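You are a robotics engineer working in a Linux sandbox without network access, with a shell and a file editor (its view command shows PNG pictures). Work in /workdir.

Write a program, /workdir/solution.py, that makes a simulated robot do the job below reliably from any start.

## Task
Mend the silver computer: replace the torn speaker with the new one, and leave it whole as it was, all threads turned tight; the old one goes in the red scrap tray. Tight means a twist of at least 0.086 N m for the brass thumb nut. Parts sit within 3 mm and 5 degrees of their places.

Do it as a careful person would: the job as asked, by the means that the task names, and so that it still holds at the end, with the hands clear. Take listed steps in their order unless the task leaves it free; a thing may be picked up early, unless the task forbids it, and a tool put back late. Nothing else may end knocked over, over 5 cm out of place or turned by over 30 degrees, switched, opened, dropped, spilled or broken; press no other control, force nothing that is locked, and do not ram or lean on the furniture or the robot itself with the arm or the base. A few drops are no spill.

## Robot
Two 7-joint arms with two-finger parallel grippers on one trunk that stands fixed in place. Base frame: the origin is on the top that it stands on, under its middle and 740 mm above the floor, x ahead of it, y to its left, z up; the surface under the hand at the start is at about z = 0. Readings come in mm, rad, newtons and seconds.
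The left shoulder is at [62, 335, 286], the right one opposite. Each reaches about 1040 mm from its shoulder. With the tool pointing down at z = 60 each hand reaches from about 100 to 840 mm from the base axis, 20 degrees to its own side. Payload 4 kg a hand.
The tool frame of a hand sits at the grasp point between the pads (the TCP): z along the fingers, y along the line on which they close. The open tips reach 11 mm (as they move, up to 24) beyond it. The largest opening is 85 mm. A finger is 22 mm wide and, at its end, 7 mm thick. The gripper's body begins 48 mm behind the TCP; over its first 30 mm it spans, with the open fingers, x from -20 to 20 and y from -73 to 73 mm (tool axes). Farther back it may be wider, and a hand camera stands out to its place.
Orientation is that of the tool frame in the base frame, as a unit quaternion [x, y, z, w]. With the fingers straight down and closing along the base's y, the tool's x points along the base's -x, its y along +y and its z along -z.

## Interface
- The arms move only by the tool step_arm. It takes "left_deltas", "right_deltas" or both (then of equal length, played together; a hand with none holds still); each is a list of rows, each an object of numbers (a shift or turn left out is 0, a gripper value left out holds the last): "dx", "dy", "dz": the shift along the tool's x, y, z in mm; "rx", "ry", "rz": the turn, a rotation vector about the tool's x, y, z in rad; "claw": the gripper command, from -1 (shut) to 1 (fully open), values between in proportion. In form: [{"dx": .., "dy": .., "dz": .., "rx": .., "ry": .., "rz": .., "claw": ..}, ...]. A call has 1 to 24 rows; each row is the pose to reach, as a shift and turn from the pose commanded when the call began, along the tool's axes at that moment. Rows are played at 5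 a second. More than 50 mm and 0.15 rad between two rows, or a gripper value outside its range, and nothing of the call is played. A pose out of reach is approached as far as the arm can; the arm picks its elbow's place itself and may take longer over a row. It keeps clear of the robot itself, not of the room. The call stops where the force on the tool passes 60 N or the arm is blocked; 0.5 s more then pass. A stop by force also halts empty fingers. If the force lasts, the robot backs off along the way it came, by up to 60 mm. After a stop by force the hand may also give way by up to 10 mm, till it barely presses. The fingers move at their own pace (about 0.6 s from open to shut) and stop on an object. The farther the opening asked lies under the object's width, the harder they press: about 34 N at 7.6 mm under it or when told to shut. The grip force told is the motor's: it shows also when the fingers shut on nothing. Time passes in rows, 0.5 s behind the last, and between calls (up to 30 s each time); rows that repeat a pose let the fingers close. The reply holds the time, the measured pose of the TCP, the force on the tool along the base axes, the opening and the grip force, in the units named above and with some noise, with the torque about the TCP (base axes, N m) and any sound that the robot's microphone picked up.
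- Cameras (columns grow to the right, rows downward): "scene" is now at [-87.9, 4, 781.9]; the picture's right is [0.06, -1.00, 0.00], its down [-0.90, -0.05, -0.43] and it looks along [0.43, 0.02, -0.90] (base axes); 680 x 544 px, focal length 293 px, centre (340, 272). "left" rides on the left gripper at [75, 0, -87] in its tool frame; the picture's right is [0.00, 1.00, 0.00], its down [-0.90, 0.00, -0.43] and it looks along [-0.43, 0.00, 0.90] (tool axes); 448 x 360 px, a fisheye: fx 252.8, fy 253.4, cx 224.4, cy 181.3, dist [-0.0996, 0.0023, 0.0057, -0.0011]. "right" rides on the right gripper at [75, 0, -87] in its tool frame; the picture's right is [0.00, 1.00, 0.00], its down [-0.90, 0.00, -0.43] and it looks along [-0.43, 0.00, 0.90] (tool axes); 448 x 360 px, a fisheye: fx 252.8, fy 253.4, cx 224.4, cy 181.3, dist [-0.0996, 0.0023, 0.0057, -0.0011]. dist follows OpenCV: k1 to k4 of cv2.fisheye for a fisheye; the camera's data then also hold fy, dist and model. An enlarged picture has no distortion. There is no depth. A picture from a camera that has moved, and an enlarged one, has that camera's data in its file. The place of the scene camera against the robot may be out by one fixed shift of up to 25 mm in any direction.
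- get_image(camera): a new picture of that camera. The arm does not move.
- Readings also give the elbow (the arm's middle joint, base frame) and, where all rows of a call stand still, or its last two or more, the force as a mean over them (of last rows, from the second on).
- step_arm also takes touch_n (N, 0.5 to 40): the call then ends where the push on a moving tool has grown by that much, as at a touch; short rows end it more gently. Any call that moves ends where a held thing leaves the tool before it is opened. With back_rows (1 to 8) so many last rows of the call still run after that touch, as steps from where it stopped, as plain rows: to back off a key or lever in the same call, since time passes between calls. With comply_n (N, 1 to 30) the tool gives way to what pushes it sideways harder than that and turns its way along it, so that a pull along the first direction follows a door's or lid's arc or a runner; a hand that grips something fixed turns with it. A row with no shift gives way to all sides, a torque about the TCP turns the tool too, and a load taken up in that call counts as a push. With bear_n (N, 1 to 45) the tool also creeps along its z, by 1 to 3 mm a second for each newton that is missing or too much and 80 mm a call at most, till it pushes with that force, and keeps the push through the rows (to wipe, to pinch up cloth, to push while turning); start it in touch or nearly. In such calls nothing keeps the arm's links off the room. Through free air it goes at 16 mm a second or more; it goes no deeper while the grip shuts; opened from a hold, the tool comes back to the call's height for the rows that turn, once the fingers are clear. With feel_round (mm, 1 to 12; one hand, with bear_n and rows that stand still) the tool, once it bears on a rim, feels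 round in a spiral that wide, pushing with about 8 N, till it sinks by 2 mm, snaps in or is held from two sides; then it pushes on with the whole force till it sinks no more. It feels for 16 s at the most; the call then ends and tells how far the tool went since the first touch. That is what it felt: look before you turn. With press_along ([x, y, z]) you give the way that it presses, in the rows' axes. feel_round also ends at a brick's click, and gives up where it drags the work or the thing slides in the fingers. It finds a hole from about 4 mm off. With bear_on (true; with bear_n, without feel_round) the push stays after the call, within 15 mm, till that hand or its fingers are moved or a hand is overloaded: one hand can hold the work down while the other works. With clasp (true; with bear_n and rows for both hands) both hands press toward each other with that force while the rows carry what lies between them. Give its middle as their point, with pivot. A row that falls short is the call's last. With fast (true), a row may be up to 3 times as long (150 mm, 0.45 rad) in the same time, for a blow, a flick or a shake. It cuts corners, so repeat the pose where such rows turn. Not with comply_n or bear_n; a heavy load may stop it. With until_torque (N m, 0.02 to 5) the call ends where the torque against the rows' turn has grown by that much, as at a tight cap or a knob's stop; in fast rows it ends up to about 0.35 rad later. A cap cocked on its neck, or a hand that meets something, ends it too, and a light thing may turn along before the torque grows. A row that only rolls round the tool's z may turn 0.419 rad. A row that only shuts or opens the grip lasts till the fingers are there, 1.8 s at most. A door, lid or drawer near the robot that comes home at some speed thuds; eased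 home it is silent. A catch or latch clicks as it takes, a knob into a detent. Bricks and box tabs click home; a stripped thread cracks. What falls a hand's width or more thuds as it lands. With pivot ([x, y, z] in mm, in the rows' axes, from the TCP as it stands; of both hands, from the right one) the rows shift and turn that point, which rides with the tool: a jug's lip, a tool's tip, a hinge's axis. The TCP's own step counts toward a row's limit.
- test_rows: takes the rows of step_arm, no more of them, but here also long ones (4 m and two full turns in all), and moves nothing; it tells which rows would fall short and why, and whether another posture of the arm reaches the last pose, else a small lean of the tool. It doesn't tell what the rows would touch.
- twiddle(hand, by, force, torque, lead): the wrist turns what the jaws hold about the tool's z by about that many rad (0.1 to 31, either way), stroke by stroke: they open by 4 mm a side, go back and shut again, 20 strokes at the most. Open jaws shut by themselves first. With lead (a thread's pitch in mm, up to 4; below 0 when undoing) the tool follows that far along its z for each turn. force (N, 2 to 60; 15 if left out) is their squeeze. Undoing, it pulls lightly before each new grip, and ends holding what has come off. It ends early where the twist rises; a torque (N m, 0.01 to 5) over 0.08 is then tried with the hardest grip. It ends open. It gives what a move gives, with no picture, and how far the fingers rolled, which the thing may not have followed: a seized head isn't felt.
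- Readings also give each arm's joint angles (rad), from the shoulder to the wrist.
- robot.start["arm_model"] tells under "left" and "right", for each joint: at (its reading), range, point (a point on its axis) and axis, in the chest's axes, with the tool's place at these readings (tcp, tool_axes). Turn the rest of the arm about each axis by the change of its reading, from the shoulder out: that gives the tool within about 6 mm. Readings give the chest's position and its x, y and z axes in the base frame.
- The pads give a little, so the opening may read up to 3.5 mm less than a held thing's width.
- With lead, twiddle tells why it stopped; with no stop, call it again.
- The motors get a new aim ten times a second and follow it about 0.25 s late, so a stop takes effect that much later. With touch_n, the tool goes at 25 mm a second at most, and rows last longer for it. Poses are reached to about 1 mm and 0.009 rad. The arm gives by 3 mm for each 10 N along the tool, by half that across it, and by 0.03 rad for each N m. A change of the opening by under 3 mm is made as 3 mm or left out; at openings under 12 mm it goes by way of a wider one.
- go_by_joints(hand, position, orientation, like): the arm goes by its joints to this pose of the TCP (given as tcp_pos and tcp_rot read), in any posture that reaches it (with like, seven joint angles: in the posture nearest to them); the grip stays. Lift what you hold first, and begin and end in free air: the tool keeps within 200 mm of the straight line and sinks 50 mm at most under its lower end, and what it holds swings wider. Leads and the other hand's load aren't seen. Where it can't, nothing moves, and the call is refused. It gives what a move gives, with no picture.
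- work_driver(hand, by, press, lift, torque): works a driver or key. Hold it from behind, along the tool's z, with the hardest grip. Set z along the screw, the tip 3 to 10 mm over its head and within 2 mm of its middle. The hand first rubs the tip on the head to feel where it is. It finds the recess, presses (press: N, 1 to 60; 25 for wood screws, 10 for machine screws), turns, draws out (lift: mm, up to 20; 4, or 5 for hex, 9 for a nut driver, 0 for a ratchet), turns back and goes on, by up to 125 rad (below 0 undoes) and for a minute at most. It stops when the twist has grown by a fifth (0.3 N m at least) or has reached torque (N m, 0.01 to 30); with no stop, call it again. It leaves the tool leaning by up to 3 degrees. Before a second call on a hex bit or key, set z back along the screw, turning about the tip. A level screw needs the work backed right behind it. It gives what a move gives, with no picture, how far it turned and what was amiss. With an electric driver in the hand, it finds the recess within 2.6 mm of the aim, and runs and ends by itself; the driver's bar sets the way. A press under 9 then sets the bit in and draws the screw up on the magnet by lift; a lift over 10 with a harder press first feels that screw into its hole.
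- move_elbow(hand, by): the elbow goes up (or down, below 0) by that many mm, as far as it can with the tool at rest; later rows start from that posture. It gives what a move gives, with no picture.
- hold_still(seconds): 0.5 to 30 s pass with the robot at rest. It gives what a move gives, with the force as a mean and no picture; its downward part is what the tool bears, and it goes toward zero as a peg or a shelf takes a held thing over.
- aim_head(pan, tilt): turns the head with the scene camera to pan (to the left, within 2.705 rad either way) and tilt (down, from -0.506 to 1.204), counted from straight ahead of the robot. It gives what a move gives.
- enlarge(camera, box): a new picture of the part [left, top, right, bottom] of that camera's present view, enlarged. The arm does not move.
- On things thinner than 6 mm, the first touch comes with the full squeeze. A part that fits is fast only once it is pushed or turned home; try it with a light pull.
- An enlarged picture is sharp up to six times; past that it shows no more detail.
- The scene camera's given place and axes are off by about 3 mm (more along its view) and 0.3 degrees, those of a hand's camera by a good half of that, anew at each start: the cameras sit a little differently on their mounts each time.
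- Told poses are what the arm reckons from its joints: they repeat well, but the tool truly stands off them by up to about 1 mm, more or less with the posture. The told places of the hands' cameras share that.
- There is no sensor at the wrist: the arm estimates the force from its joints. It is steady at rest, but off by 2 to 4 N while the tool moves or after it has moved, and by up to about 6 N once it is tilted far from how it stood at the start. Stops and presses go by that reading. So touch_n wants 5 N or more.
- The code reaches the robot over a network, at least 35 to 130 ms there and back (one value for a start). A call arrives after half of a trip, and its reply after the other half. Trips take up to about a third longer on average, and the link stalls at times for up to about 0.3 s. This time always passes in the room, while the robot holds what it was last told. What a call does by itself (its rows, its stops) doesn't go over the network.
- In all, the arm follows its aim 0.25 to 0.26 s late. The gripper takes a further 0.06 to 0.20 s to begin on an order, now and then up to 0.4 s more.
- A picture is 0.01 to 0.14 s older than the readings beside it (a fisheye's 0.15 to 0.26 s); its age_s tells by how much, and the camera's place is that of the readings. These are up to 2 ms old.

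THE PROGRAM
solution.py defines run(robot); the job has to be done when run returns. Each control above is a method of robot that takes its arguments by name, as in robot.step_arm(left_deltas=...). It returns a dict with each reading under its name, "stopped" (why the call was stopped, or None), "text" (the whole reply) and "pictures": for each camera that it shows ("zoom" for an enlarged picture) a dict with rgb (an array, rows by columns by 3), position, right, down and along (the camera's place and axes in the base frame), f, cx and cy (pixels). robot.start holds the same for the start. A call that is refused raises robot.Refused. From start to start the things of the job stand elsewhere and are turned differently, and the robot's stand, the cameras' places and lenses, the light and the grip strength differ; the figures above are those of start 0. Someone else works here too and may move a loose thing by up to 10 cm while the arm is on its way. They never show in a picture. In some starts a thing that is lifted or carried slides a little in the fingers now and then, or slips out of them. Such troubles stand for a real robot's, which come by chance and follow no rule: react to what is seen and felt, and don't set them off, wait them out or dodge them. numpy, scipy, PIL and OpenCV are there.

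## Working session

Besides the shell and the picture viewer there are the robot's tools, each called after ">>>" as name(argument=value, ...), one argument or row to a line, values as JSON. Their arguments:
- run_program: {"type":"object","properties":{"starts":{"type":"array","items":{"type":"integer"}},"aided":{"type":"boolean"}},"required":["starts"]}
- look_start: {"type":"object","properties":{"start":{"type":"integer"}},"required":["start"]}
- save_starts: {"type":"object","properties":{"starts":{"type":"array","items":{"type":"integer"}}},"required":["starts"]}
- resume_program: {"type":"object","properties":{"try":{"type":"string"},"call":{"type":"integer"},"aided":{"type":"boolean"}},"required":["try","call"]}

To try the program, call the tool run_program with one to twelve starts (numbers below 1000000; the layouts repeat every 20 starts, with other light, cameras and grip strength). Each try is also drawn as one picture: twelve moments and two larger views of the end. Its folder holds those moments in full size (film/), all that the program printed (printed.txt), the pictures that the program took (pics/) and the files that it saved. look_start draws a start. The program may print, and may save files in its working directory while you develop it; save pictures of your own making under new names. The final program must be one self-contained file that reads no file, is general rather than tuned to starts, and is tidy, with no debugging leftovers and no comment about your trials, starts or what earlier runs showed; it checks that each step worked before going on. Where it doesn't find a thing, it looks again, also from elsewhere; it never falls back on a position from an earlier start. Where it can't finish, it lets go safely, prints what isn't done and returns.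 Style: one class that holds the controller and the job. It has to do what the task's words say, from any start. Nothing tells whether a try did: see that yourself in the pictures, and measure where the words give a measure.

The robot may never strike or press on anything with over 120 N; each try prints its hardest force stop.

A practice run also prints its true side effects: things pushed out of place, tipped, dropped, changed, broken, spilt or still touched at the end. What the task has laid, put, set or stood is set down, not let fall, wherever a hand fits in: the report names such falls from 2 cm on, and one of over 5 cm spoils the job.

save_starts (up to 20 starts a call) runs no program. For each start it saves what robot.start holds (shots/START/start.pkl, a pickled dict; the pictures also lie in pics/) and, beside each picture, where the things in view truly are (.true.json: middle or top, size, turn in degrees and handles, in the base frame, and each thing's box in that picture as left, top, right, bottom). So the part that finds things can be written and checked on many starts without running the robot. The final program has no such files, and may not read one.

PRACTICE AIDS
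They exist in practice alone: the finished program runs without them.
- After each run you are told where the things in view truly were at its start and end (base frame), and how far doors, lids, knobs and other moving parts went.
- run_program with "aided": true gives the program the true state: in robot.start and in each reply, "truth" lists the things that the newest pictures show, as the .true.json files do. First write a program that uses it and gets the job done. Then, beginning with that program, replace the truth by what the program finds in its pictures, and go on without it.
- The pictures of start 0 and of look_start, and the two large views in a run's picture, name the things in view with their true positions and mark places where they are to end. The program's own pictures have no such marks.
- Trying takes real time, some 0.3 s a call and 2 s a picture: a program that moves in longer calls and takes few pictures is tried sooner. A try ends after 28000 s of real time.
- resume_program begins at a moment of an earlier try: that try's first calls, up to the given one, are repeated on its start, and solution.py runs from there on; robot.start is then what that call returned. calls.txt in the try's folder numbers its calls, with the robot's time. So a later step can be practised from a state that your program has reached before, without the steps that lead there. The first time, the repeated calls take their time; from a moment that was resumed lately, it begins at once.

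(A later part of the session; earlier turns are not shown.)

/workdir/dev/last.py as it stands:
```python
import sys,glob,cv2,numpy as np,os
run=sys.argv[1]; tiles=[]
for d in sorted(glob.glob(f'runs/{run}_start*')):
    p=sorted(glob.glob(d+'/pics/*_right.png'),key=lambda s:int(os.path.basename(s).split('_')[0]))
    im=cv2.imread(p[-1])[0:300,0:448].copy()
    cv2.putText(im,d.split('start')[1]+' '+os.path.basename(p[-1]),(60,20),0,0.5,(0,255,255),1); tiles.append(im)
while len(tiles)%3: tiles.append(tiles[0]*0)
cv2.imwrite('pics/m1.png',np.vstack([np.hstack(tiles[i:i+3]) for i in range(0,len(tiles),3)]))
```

>>> run_program(
  starts=[200,203,204,208,209,211,212,213,214,215,216,217],
  aided=false,
)

```text
start 200: the program ran to its end; ended at 1018 s after 382 calls; force stops 0; side effects: none; picture: runs/050_start200/film.png
truly, at the start (base frame, mm): new speaker middle [220.0, -143.0, 14.0], turned -144.0 degrees; speaker bracket middle [251.0, 130.0, 30.0], turned -90.0 degrees; brass thumb nut middle [203.0, 130.0, 33.0], turned -90.0 degrees; brass thumb nut middle [299.0, 130.0, 33.0], turned -90.0 degrees; green speaker guard middle [266.0, 61.0, 23.0], turned -90.0 degrees; white speaker link middle [287.0, 183.0, 30.0], turned -90.0 degrees; torn speaker middle [253.0, 115.0, 20.0], turned -90.0 degrees; red scrap tray top [436.0, -141.0, 12.0], turned -90.0 degrees; speaker leaflet middle [630.0, 207.0, 133.0], turned -89.0 degrees; red scrap tray middle [436.0, -141.0, 18.0], turned -90.0 degrees; silver computer middle [309.0, 189.0, 22.0], turned -90.0 degrees; repair work board middle [351.0, 159.0, 4.0], turned -90.0 degrees
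truly, at the end (base frame, mm): new speaker middle [253.0, 115.0, 20.0], turned -90.0 degrees; speaker bracket middle [251.0, 130.0, 30.0], turned -90.0 degrees; brass thumb nut middle [203.0, 131.0, 33.0], turned 86.0 degrees; brass thumb nut middle [299.0, 131.0, 33.0], turned -1.0 degrees; green speaker guard middle [266.0, 62.0, 23.0], turned -90.0 degrees; white speaker link middle [287.0, 184.0, 30.0], turned -90.0 degrees; torn speaker middle [430.0, -139.0, 18.0], turned -89.0 degrees; red scrap tray top [436.0, -141.0, 12.0], turned -90.0 degrees; red scrap tray middle [436.0, -141.0, 18.0], turned -90.0 degrees; purple cloth middle [375.0, 710.0, 14.0], its own corners [[257.0, 761.0, 12.0], [280.0, 652.0, 1.0], [426.0, 612.0, 1.0], [464.0, 821.0, 1.0]], 34% lying open
Trouble: the fingers did not close on the far thumb nut.
The speaker is replaced.

start 203: the program ran to its end; ended at 962 s after 342 calls; force stops 0; side effects: none; picture: runs/050_start203/film.png
truly, at the start (base frame, mm): new speaker middle [212.0, -72.0, 14.0], turned -125.0 degrees; speaker bracket middle [251.0, 180.0, 30.0], turned -90.0 degrees; brass thumb nut middle [203.0, 180.0, 33.0], turned -90.0 degrees; brass thumb nut middle [299.0, 180.0, 33.0], turned -90.0 degrees; green speaker guard middle [266.0, 111.0, 23.0], turned -90.0 degrees; white speaker link middle [287.0, 233.0, 30.0], turned -90.0 degrees; torn speaker middle [253.0, 165.0, 20.0], turned -90.0 degrees; red scrap tray top [436.0, -91.0, 12.0], turned -90.0 degrees; red scrap tray middle [436.0, -91.0, 18.0], turned -90.0 degrees; speaker leaflet middle [629.0, 231.0, 133.0], turned -90.0 degrees; silver computer middle [309.0, 239.0, 22.0], turned -90.0 degrees; repair work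 board middle [351.0, 209.0, 4.0], turned -90.0 degrees; purple cloth middle [375.0, 760.0, 14.0], its own corners [[258.0, 811.0, 12.0], [280.0, 701.0, 1.0], [426.0, 662.0, 1.0], [464.0, 871.0, 1.0]], 34% lying open
truly, at the end (base frame, mm): new speaker middle [253.0, 164.0, 20.0], turned -89.0 degrees; speaker bracket middle [251.0, 180.0, 30.0], turned -90.0 degrees; brass thumb nut middle [203.0, 180.0, 33.0], turned 88.0 degrees; brass thumb nut middle [299.0, 180.0, 33.0], turned 174.0 degrees; green speaker guard middle [267.0, 111.0, 23.0], turned -90.0 degrees; white speaker link middle [287.0, 233.0, 30.0], turned -90.0 degrees; torn speaker middle [431.0, -90.0, 18.0], turned -89.0 degrees; red scrap tray top [436.0, -91.0, 12.0], turned -90.0 degrees; red scrap tray middle [436.0, -91.0, 18.0], turned -90.0 degrees; purple cloth middle [375.0, 760.0, 14.0], its own corners [[258.0, 811.0, 12.0], [280.0, 701.0, 1.0], [426.0, 662.0, 1.0], [464.0, 871.0, 1.0]], 34% lying open; silver computer middle [309.0, 239.0, 22.0], turned -90.0 degrees
The speaker is replaced.

start 204: the program ran to its end; ended at 1203 s after 463 calls; force stops 0; side effects: none; picture: runs/050_start204/film.png
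truly, at the start (base frame, mm): new speaker middle [153.0, -98.0, 14.0], turned -74.0 degrees; speaker bracket middle [201.0, 180.0, 30.0], turned -90.0 degrees; brass thumb nut middle [153.0, 180.0, 33.0], turned -90.0 degrees; brass thumb nut middle [249.0, 180.0, 33.0], turned -90.0 degrees; green speaker guard middle [216.0, 111.0, 23.0], turned -90.0 degrees; white speaker link middle [237.0, 233.0, 30.0], turned -90.0 degrees; torn speaker middle [203.0, 165.0, 20.0], turned -90.0 degrees; red scrap tray top [386.0, -91.0, 12.0], turned -90.0 degrees; red scrap tray middle [386.0, -91.0, 18.0], turned -90.0 degrees; speaker leaflet middle [575.0, 245.0, 133.0], turned -88.0 degrees; silver computer middle [259.0, 239.0, 22.0], turned -90.0 degrees; repair work board middle [301.0, 209.0, 4.0], turned -90.0 degrees; purple cloth middle [325.0, 760.0, 14.0], its own corners [[208.0, 811.0, 12.0], [230.0, 701.0, 1.0], [376.0, 662.0, 1.0], [414.0, 871.0, 1.0]], 34% lying open
truly, at the end (base frame, mm): new speaker middle [204.0, 164.0, 20.0], turned -90.0 degrees; speaker bracket middle [202.0, 180.0, 30.0], turned -90.0 degrees; brass thumb nut middle [154.0, 180.0, 33.0], turned 82.0 degrees; brass thumb nut middle [250.0, 180.0, 33.0], turned 151.0 degrees; green speaker guard middle [217.0, 111.0, 23.0], turned -90.0 degrees; white speaker link middle [238.0, 233.0, 30.0], turned -90.0 degrees; torn speaker middle [387.0, -90.0, 18.0], turned -89.0 degrees; red scrap tray top [385.0, -91.0, 12.0], turned -90.0 degrees; red scrap tray middle [385.0, -91.0, 18.0], turned -90.0 degrees; purple cloth middle [325.0, 760.0, 14.0], its own corners [[208.0, 811.0, 12.0], [230.0, 701.0, 1.0], [376.0, 662.0, 1.0], [414.0, 871.0, 1.0]], 34% lying open; speaker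 leaflet middle [575.0, 245.0, 133.0], turned -88.0 degrees
Trouble: the guard slipped out of the fingers.
Trouble: the guard had to be moved clear first.
Trouble: the guard slipped out of the fingers.
Trouble: the fingers did not close on the guard.
Trouble: the scrap tray is not where it was.
Trouble: the torn speaker slipped out of the fingers.
The speaker is replaced.

start 208: the program ran to its end; ended at 949 s after 370 calls; force stops 0; side effects: none; picture: runs/050_start208/film.png
truly, at the start (base frame, mm): new speaker middle [241.0, -181.0, 14.0], turned -11.0 degrees; speaker bracket middle [251.0, 130.0, 30.0], turned -90.0 degrees; brass thumb nut middle [203.0, 130.0, 33.0], turned -90.0 degrees; brass thumb nut middle [299.0, 130.0, 33.0], turned -90.0 degrees; green speaker guard middle [266.0, 61.0, 23.0], turned -90.0 degrees; white speaker link middle [287.0, 183.0, 30.0], turned -90.0 degrees; torn speaker middle [253.0, 115.0, 20.0], turned -90.0 degrees; red scrap tray top [436.0, -141.0, 12.0], turned -90.0 degrees; speaker leaflet middle [617.0, 170.0, 133.0], turned -90.0 degrees; silver computer middle [309.0, 189.0, 22.0], turned -90.0 degrees; repair work board middle [351.0, 159.0, 4.0], turned -90.0 degrees; red scrap tray middle [436.0, -141.0, 18.0], turned -90.0 degrees
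truly, at the end (base frame, mm): new speaker middle [254.0, 114.0, 20.0], turned -90.0 degrees; speaker bracket middle [252.0, 129.0, 30.0], turned -90.0 degrees; brass thumb nut middle [204.0, 130.0, 33.0], turned 82.0 degrees; brass thumb nut middle [300.0, 130.0, 33.0], turned 172.0 degrees; green speaker guard middle [267.0, 61.0, 23.0], turned -90.0 degrees; white speaker link middle [287.0, 183.0, 30.0], turned -90.0 degrees; torn speaker middle [431.0, -139.0, 18.0], turned -89.0 degrees; red scrap tray top [436.0, -141.0, 12.0], turned -90.0 degrees; red scrap tray middle [436.0, -141.0, 18.0], turned -90.0 degrees; purple cloth middle [375.0, 710.0, 14.0], its own corners [[257.0, 761.0, 12.0], [280.0, 652.0, 1.0], [426.0, 612.0, 1.0], [464.0, 821.0, 1.0]], 34% lying open
The speaker is replaced.

start 209: the program ran to its end; ended at 921 s after 357 calls; force stops 0; side effects: none; picture: runs/050_start209/film.png
truly, at the start (base frame, mm): new speaker middle [267.0, -129.0, 14.0], turned -99.0 degrees; speaker bracket middle [251.0, 130.0, 30.0], turned -90.0 degrees; brass thumb nut middle [203.0, 130.0, 33.0], turned -90.0 degrees; brass thumb nut middle [299.0, 130.0, 33.0], turned -90.0 degrees; green speaker guard middle [266.0, 61.0, 23.0], turned -90.0 degrees; white speaker link middle [287.0, 183.0, 30.0], turned -90.0 degrees; torn speaker middle [253.0, 115.0, 20.0], turned -90.0 degrees; red scrap tray top [436.0, -141.0, 12.0], turned -90.0 degrees; speaker leaflet middle [622.0, 167.0, 133.0], turned -90.0 degrees; silver computer middle [309.0, 189.0, 22.0], turned -90.0 degrees; repair work board middle [351.0, 159.0, 4.0], turned -90.0 degrees; red scrap tray middle [436.0, -141.0, 18.0], turned -90.0 degrees
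truly, at the end (base frame, mm): new speaker middle [253.0, 114.0, 20.0], turned -90.0 degrees; speaker bracket middle [251.0, 129.0, 30.0], turned -90.0 degrees; brass thumb nut middle [203.0, 130.0, 33.0], turned 80.0 degrees; brass thumb nut middle [299.0, 130.0, 33.0], turned 157.0 degrees; green speaker guard middle [267.0, 61.0, 23.0], turned -90.0 degrees; white speaker link middle [287.0, 183.0, 30.0], turned -90.0 degrees; torn speaker middle [431.0, -140.0, 18.0], turned -90.0 degrees; red scrap tray top [436.0, -141.0, 12.0], turned -90.0 degrees; red scrap tray middle [436.0, -141.0, 18.0], turned -90.0 degrees; purple cloth middle [375.0, 710.0, 14.0], its own corners [[257.0, 761.0, 12.0], [280.0, 652.0, 1.0], [426.0, 612.0, 1.0], [464.0, 821.0, 1.0]], 34% lying open
The speaker is replaced.

start 211: the program ran to its end; ended at 986 s after 375 calls; force stops 0; side effects: none; picture: runs/050_start211/film.png
truly, at the start (base frame, mm): new speaker middle [213.0, -89.0, 14.0], turned -85.0 degrees; speaker bracket middle [201.0, 180.0, 30.0], turned -90.0 degrees; brass thumb nut middle [153.0, 180.0, 33.0], turned -90.0 degrees; brass thumb nut middle [249.0, 180.0, 33.0], turned -90.0 degrees; green speaker guard middle [216.0, 111.0, 23.0], turned -90.0 degrees; white speaker link middle [237.0, 233.0, 30.0], turned -90.0 degrees; torn speaker middle [203.0, 165.0, 20.0], turned -90.0 degrees; red scrap tray top [386.0, -91.0, 12.0], turned -90.0 degrees; red scrap tray middle [386.0, -91.0, 18.0], turned -90.0 degrees; speaker leaflet middle [570.0, 224.0, 133.0], turned -90.0 degrees; silver computer middle [259.0, 239.0, 22.0], turned -90.0 degrees; repair work board middle [301.0, 209.0, 4.0], turned -90.0 degrees
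truly, at the end (base frame, mm): new speaker middle [204.0, 164.0, 20.0], turned -90.0 degrees; speaker bracket middle [202.0, 179.0, 30.0], turned -90.0 degrees; brass thumb nut middle [154.0, 180.0, 33.0], turned 85.0 degrees; brass thumb nut middle [250.0, 180.0, 33.0], turned 149.0 degrees; green speaker guard middle [217.0, 111.0, 23.0], turned -90.0 degrees; white speaker link middle [238.0, 233.0, 30.0], turned -90.0 degrees; torn speaker middle [381.0, -89.0, 18.0], turned -90.0 degrees; red scrap tray top [386.0, -91.0, 12.0], turned -90.0 degrees; red scrap tray middle [386.0, -91.0, 18.0], turned -90.0 degrees; purple cloth middle [325.0, 760.0, 14.0], its own corners [[208.0, 811.0, 12.0], [230.0, 701.0, 1.0], [376.0, 662.0, 1.0], [414.0, 871.0, 1.0]], 34% lying open; speaker leaflet middle [570.0, 224.0, 133.0], turned -90.0 degrees
Trouble: the bracket slipped out of the fingers.
The speaker is replaced.

start 212: the program ran to its end; ended at 972 s after 351 calls; force stops 0; side effects: none; picture: runs/050_start212/film.png
truly, at the start (base frame, mm): new speaker middle [151.0, -143.0, 14.0], turned 62.0 degrees; speaker bracket middle [201.0, 130.0, 30.0], turned -90.0 degrees; brass thumb nut middle [153.0, 130.0, 33.0], turned -90.0 degrees; brass thumb nut middle [249.0, 130.0, 33.0], turned -90.0 degrees; green speaker guard middle [216.0, 61.0, 23.0], turned -90.0 degrees; white speaker link middle [237.0, 183.0, 30.0], turned -90.0 degrees; torn speaker middle [203.0, 115.0, 20.0], turned -90.0 degrees; red scrap tray top [386.0, -141.0, 12.0], turned -90.0 degrees; speaker leaflet middle [567.0, 170.0, 133.0], turned -90.0 degrees; red scrap tray middle [386.0, -141.0, 18.0], turned -90.0 degrees; silver computer middle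 [259.0, 189.0, 22.0], turned -90.0 degrees; repair work board middle [301.0, 159.0, 4.0], turned -90.0 degrees
truly, at the end (base frame, mm): new speaker middle [204.0, 113.0, 20.0], turned -90.0 degrees; speaker bracket middle [202.0, 128.0, 30.0], turned -90.0 degrees; brass thumb nut middle [154.0, 129.0, 33.0], turned 70.0 degrees; brass thumb nut middle [250.0, 129.0, 33.0], turned 144.0 degrees; green speaker guard middle [217.0, 60.0, 23.0], turned -90.0 degrees; white speaker link middle [238.0, 182.0, 30.0], turned -90.0 degrees; torn speaker middle [381.0, -142.0, 18.0], turned -90.0 degrees; red scrap tray top [386.0, -141.0, 12.0], turned -90.0 degrees; red scrap tray middle [386.0, -141.0, 18.0], turned -90.0 degrees; purple cloth middle [325.0, 710.0, 14.0], its own corners [[208.0, 761.0, 12.0], [230.0, 651.0, 1.0], [376.0, 612.0, 1.0], [414.0, 821.0, 1.0]], 34% lying open; speaker leaflet middle [567.0, 170.0, 133.0], turned -90.0 degrees
The speaker is replaced.

start 213: the program ran to its end; ended at 979 s after 373 calls; force stops 0; side effects: none; picture: runs/050_start213/film.png
truly, at the start (base frame, mm): new speaker middle [227.0, -131.0, 14.0], turned 49.0 degrees; speaker bracket middle [251.0, 130.0, 30.0], turned -90.0 degrees; brass thumb nut middle [203.0, 130.0, 33.0], turned -90.0 degrees; brass thumb nut middle [299.0, 130.0, 33.0], turned -90.0 degrees; green speaker guard middle [266.0, 61.0, 23.0], turned -90.0 degrees; white speaker link middle [287.0, 183.0, 30.0], turned -90.0 degrees; torn speaker middle [253.0, 115.0, 20.0], turned -90.0 degrees; red scrap tray top [436.0, -141.0, 12.0], turned -90.0 degrees; red scrap tray middle [436.0, -141.0, 18.0], turned -90.0 degrees; silver computer middle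 [309.0, 189.0, 22.0], turned -90.0 degrees; speaker leaflet middle [624.0, 77.0, 133.0], turned -91.0 degrees; repair work board middle [351.0, 159.0, 4.0], turned -90.0 degrees
truly, at the end (base frame, mm): new speaker middle [254.0, 115.0, 20.0], turned -89.0 degrees; speaker bracket middle [252.0, 130.0, 30.0], turned -90.0 degrees; brass thumb nut middle [204.0, 131.0, 33.0], turned 81.0 degrees; brass thumb nut middle [300.0, 131.0, 33.0], turned 171.0 degrees; green speaker guard middle [267.0, 62.0, 23.0], turned -90.0 degrees; white speaker link middle [288.0, 184.0, 30.0], turned -90.0 degrees; torn speaker middle [431.0, -139.0, 18.0], turned -90.0 degrees; red scrap tray top [436.0, -140.0, 12.0], turned -90.0 degrees; red scrap tray middle [436.0, -140.0, 18.0], turned -90.0 degrees; speaker leaflet middle [624.0, 77.0, 133.0], turned -91.0 degrees; purple cloth middle [375.0, 710.0, 14.0], its own corners [[257.0, 761.0, 12.0], [280.0, 652.0, 1.0], [426.0, 612.0, 1.0], [464.0, 821.0, 1.0]], 34% lying open
Trouble: the new speaker is not where it was.
The speaker is replaced.

start 214: the program ran to its end; ended at 996 s after 347 calls; force stops 0; side effects: none; picture: runs/050_start214/film.png
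truly, at the start (base frame, mm): new speaker middle [227.0, -157.0, 14.0], turned -43.0 degrees; speaker bracket middle [251.0, 130.0, 30.0], turned -90.0 degrees; brass thumb nut middle [203.0, 130.0, 33.0], turned -90.0 degrees; brass thumb nut middle [299.0, 130.0, 33.0], turned -90.0 degrees; green speaker guard middle [266.0, 61.0, 23.0], turned -90.0 degrees; white speaker link middle [287.0, 183.0, 30.0], turned -90.0 degrees; torn speaker middle [253.0, 115.0, 20.0], turned -90.0 degrees; red scrap tray top [436.0, -141.0, 12.0], turned -90.0 degrees; silver computer middle [309.0, 189.0, 22.0], turned -90.0 degrees; speaker leaflet middle [620.0, 180.0, 133.0], turned -91.0 degrees; repair work board middle [351.0, 159.0, 4.0], turned -90.0 degrees; red scrap tray middle [436.0, -141.0, 18.0], turned -90.0 degrees
truly, at the end (base frame, mm): new speaker middle [254.0, 113.0, 20.0], turned -90.0 degrees; speaker bracket middle [252.0, 129.0, 30.0], turned -90.0 degrees; brass thumb nut middle [204.0, 129.0, 33.0], turned 83.0 degrees; brass thumb nut middle [300.0, 130.0, 33.0], turned 163.0 degrees; green speaker guard middle [267.0, 60.0, 23.0], turned -90.0 degrees; white speaker link middle [288.0, 183.0, 30.0], turned -90.0 degrees; torn speaker middle [431.0, -139.0, 18.0], turned -90.0 degrees; red scrap tray top [436.0, -141.0, 12.0], turned -90.0 degrees; red scrap tray middle [436.0, -141.0, 18.0], turned -90.0 degrees; purple cloth middle [375.0, 710.0, 14.0], its own corners [[257.0, 761.0, 12.0], [280.0, 652.0, 1.0], [426.0, 612.0, 1.0], [464.0, 821.0, 1.0]], 34% lying open
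Trouble: the link is not where it was.
The speaker is replaced.

start 215: the program ran to its end; ended at 986 s after 369 calls; force stops 0; side effects: none; picture: runs/050_start215/film.png
truly, at the start (base frame, mm): new speaker middle [249.0, -183.0, 14.0], turned -90.0 degrees; speaker bracket middle [201.0, 80.0, 30.0], turned -90.0 degrees; brass thumb nut middle [153.0, 80.0, 33.0], turned -90.0 degrees; brass thumb nut middle [249.0, 80.0, 33.0], turned -90.0 degrees; green speaker guard middle [216.0, 11.0, 23.0], turned -90.0 degrees; white speaker link middle [237.0, 133.0, 30.0], turned -90.0 degrees; torn speaker middle [203.0, 65.0, 20.0], turned -90.0 degrees; red scrap tray top [386.0, -191.0, 12.0], turned -90.0 degrees; speaker leaflet middle [578.0, 123.0, 133.0], turned -91.0 degrees; red scrap tray middle [386.0, -191.0, 18.0], turned -90.0 degrees; silver computer middle [259.0, 139.0, 22.0], turned -90.0 degrees; repair work board middle [301.0, 109.0, 4.0], turned -90.0 degrees
truly, at the end (base frame, mm): new speaker middle [204.0, 63.0, 20.0], turned -90.0 degrees; speaker bracket middle [202.0, 79.0, 30.0], turned -90.0 degrees; brass thumb nut middle [250.0, 80.0, 33.0], turned 152.0 degrees; green speaker guard middle [217.0, 10.0, 23.0], turned -90.0 degrees; white speaker link middle [238.0, 133.0, 30.0], turned -90.0 degrees; torn speaker middle [380.0, -190.0, 18.0], turned -90.0 degrees; red scrap tray top [386.0, -191.0, 12.0], turned -90.0 degrees; red scrap tray middle [386.0, -191.0, 18.0], turned -90.0 degrees; purple cloth middle [325.0, 660.0, 14.0], its own corners [[208.0, 711.0, 12.0], [230.0, 601.0, 1.0], [376.0, 562.0, 1.0], [414.0, 771.0, 1.0]], 34% lying open; speaker leaflet middle [578.0,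 123.0, 133.0], turned -91.0 degrees
The speaker is replaced.

start 216: the program ran to its end; ended at 1005 s after 381 calls; force stops 0; side effects: none; picture: runs/050_start216/film.png
truly, at the start (base frame, mm): new speaker middle [244.0, -155.0, 14.0], turned 59.0 degrees; speaker bracket middle [251.0, 130.0, 30.0], turned -90.0 degrees; brass thumb nut middle [203.0, 130.0, 33.0], turned -90.0 degrees; brass thumb nut middle [299.0, 130.0, 33.0], turned -90.0 degrees; green speaker guard middle [266.0, 61.0, 23.0], turned -90.0 degrees; white speaker link middle [287.0, 183.0, 30.0], turned -90.0 degrees; torn speaker middle [253.0, 115.0, 20.0], turned -90.0 degrees; red scrap tray top [436.0, -141.0, 12.0], turned -90.0 degrees; speaker leaflet middle [627.0, 158.0, 133.0], turned -89.0 degrees; silver computer middle [309.0, 189.0, 22.0], turned -90.0 degrees; repair work board middle [351.0, 159.0, 4.0], turned -90.0 degrees; red scrap tray middle [436.0, -141.0, 18.0], turned -90.0 degrees
truly, at the end (base frame, mm): new speaker middle [255.0, 114.0, 20.0], turned -89.0 degrees; speaker bracket middle [253.0, 130.0, 30.0], turned -90.0 degrees; brass thumb nut middle [205.0, 130.0, 33.0], turned 87.0 degrees; brass thumb nut middle [301.0, 130.0, 33.0], turned 179.0 degrees; green speaker guard middle [268.0, 61.0, 23.0], turned -90.0 degrees; white speaker link middle [288.0, 183.0, 30.0], turned -90.0 degrees; torn speaker middle [431.0, -138.0, 18.0], turned -90.0 degrees; red scrap tray top [436.0, -140.0, 12.0], turned -90.0 degrees; red scrap tray middle [436.0, -140.0, 18.0], turned -90.0 degrees; purple cloth middle [375.0, 710.0, 14.0], its own corners [[257.0, 761.0, 12.0], [280.0, 652.0, 1.0], [426.0, 612.0, 1.0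], [464.0, 821.0, 1.0]], 34% lying open; speaker leaflet middle [627.0, 158.0, 133.0], turned -89.0 degrees
Trouble: the fingers did not close on the guard.
Trouble: the right hand did not get where it was to go.
Trouble: the new speaker is not where it was.
The speaker is replaced.

start 217: the program ran to its end; ended at 920 s after 368 calls; force stops 0; side effects: none; picture: runs/050_start217/film.png
truly, at the start (base frame, mm): new speaker middle [222.0, -111.0, 14.0], turned 18.0 degrees; speaker bracket middle [251.0, 180.0, 30.0], turned -90.0 degrees; brass thumb nut middle [203.0, 180.0, 33.0], turned -90.0 degrees; brass thumb nut middle [299.0, 180.0, 33.0], turned -90.0 degrees; green speaker guard middle [266.0, 111.0, 23.0], turned -90.0 degrees; white speaker link middle [287.0, 233.0, 30.0], turned -90.0 degrees; torn speaker middle [252.0, 165.0, 20.0], turned -90.0 degrees; red scrap tray top [436.0, -91.0, 12.0], turned -90.0 degrees; red scrap tray middle [436.0, -91.0, 18.0], turned -90.0 degrees; silver computer middle [309.0, 239.0, 22.0], turned -90.0 degrees; speaker leaflet middle [617.0, 220.0, 133.0], turned -90.0 degrees; repair work board middle [351.0, 209.0, 4.0], turned -90.0 degrees
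truly, at the end (base frame, mm): new speaker middle [253.0, 165.0, 20.0], turned -89.0 degrees; speaker bracket middle [251.0, 180.0, 30.0], turned -90.0 degrees; brass thumb nut middle [203.0, 180.0, 33.0], turned 84.0 degrees; brass thumb nut middle [299.0, 180.0, 33.0], turned 140.0 degrees; green speaker guard middle [266.0, 111.0, 23.0], turned -90.0 degrees; white speaker link middle [287.0, 233.0, 30.0], turned -90.0 degrees; torn speaker middle [431.0, -90.0, 18.0], turned -90.0 degrees; red scrap tray top [436.0, -91.0, 12.0], turned -90.0 degrees; red scrap tray middle [436.0, -91.0, 18.0], turned -90.0 degrees; purple cloth middle [375.0, 760.0, 14.0], its own corners [[257.0, 811.0, 12.0], [280.0, 702.0, 1.0], [426.0, 662.0, 1.0], [464.0, 871.0, 1.0]], 34% lying open; silver computer middle [309.0, 239.0, 22.0], turned -90.0 degrees
The speaker is replaced.
```

```bash
cd /workdir; rm -f pics/m1.png; python3 dev/last.py 050; cmp solution.py old/solution_050.py && cmp solution.py runs/050_start204/solution.py && echo same; grep -c twiddle runs/050_start*/calls.txt | tr '\n' ' '
```

```text
same
runs/050_start200/calls.txt:6 runs/050_start203/calls.txt:7 runs/050_start204/calls.txt:4 runs/050_start208/calls.txt:4 runs/050_start209/calls.txt:4 runs/050_start211/calls.txt:4 runs/050_start212/calls.txt:7 runs/050_start213/calls.txt:5 runs/050_start214/calls.txt:7 runs/050_start215/calls.txt:6 runs/050_start216/calls.txt:6 runs/050_start217/calls.txt:4 
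```

View /workdir/pics/m1.png

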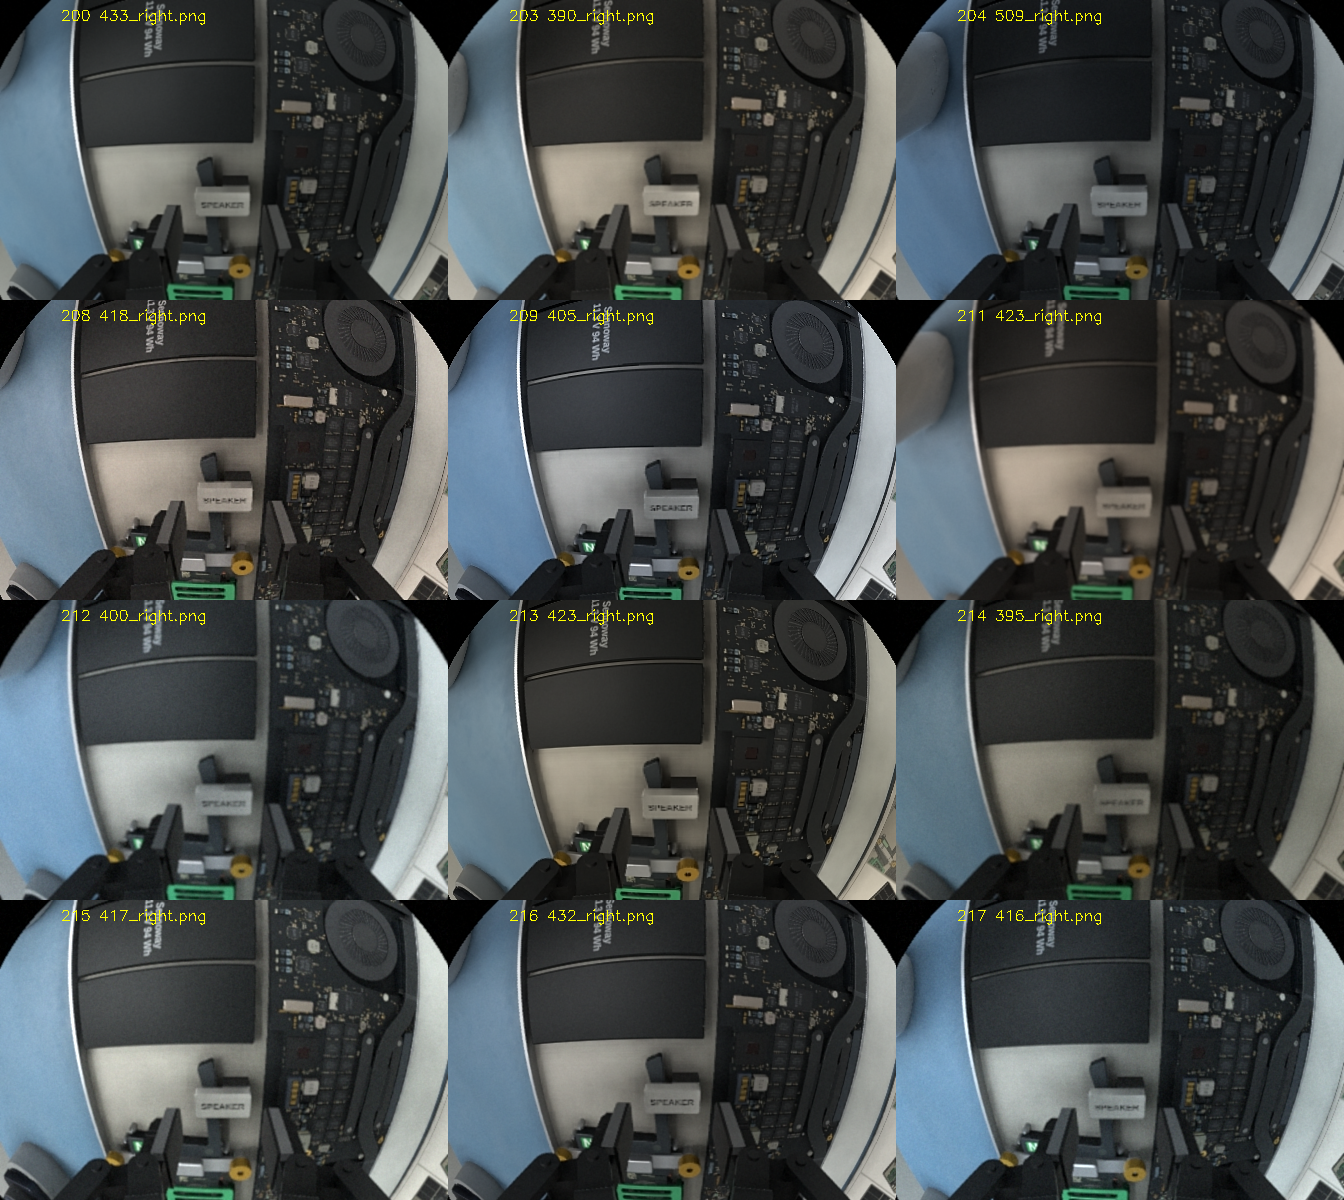

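View /workdir/runs/050_start204/film.png

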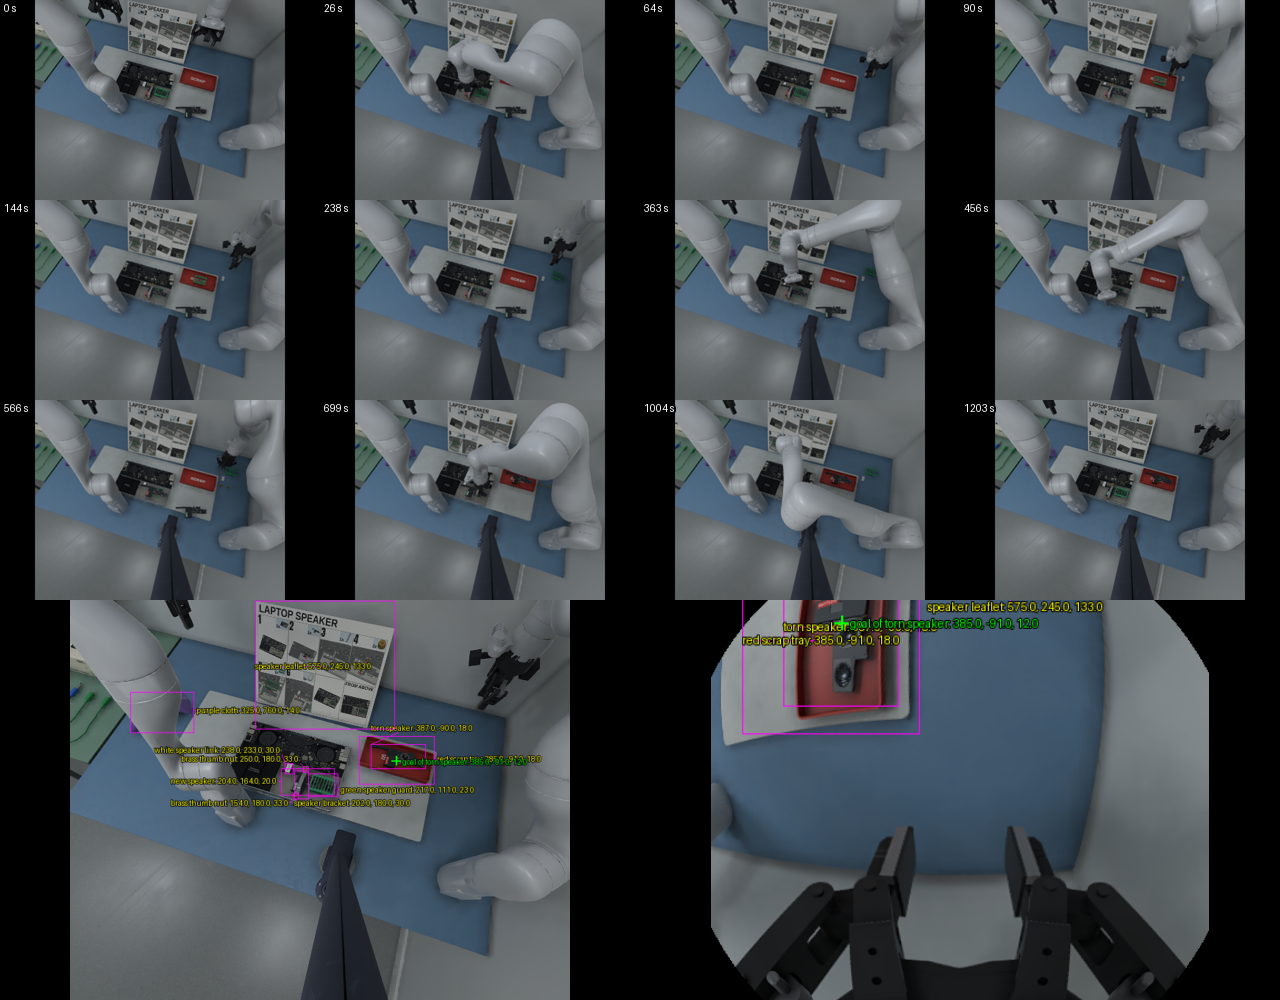

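```bash
cd /workdir && cmp solution.py old/solution_050.py && echo same && python3 -m py_compile solution.py && echo compiles && ls -d runs/050_start* | wc -l
```

```text
same
compiles
12
```

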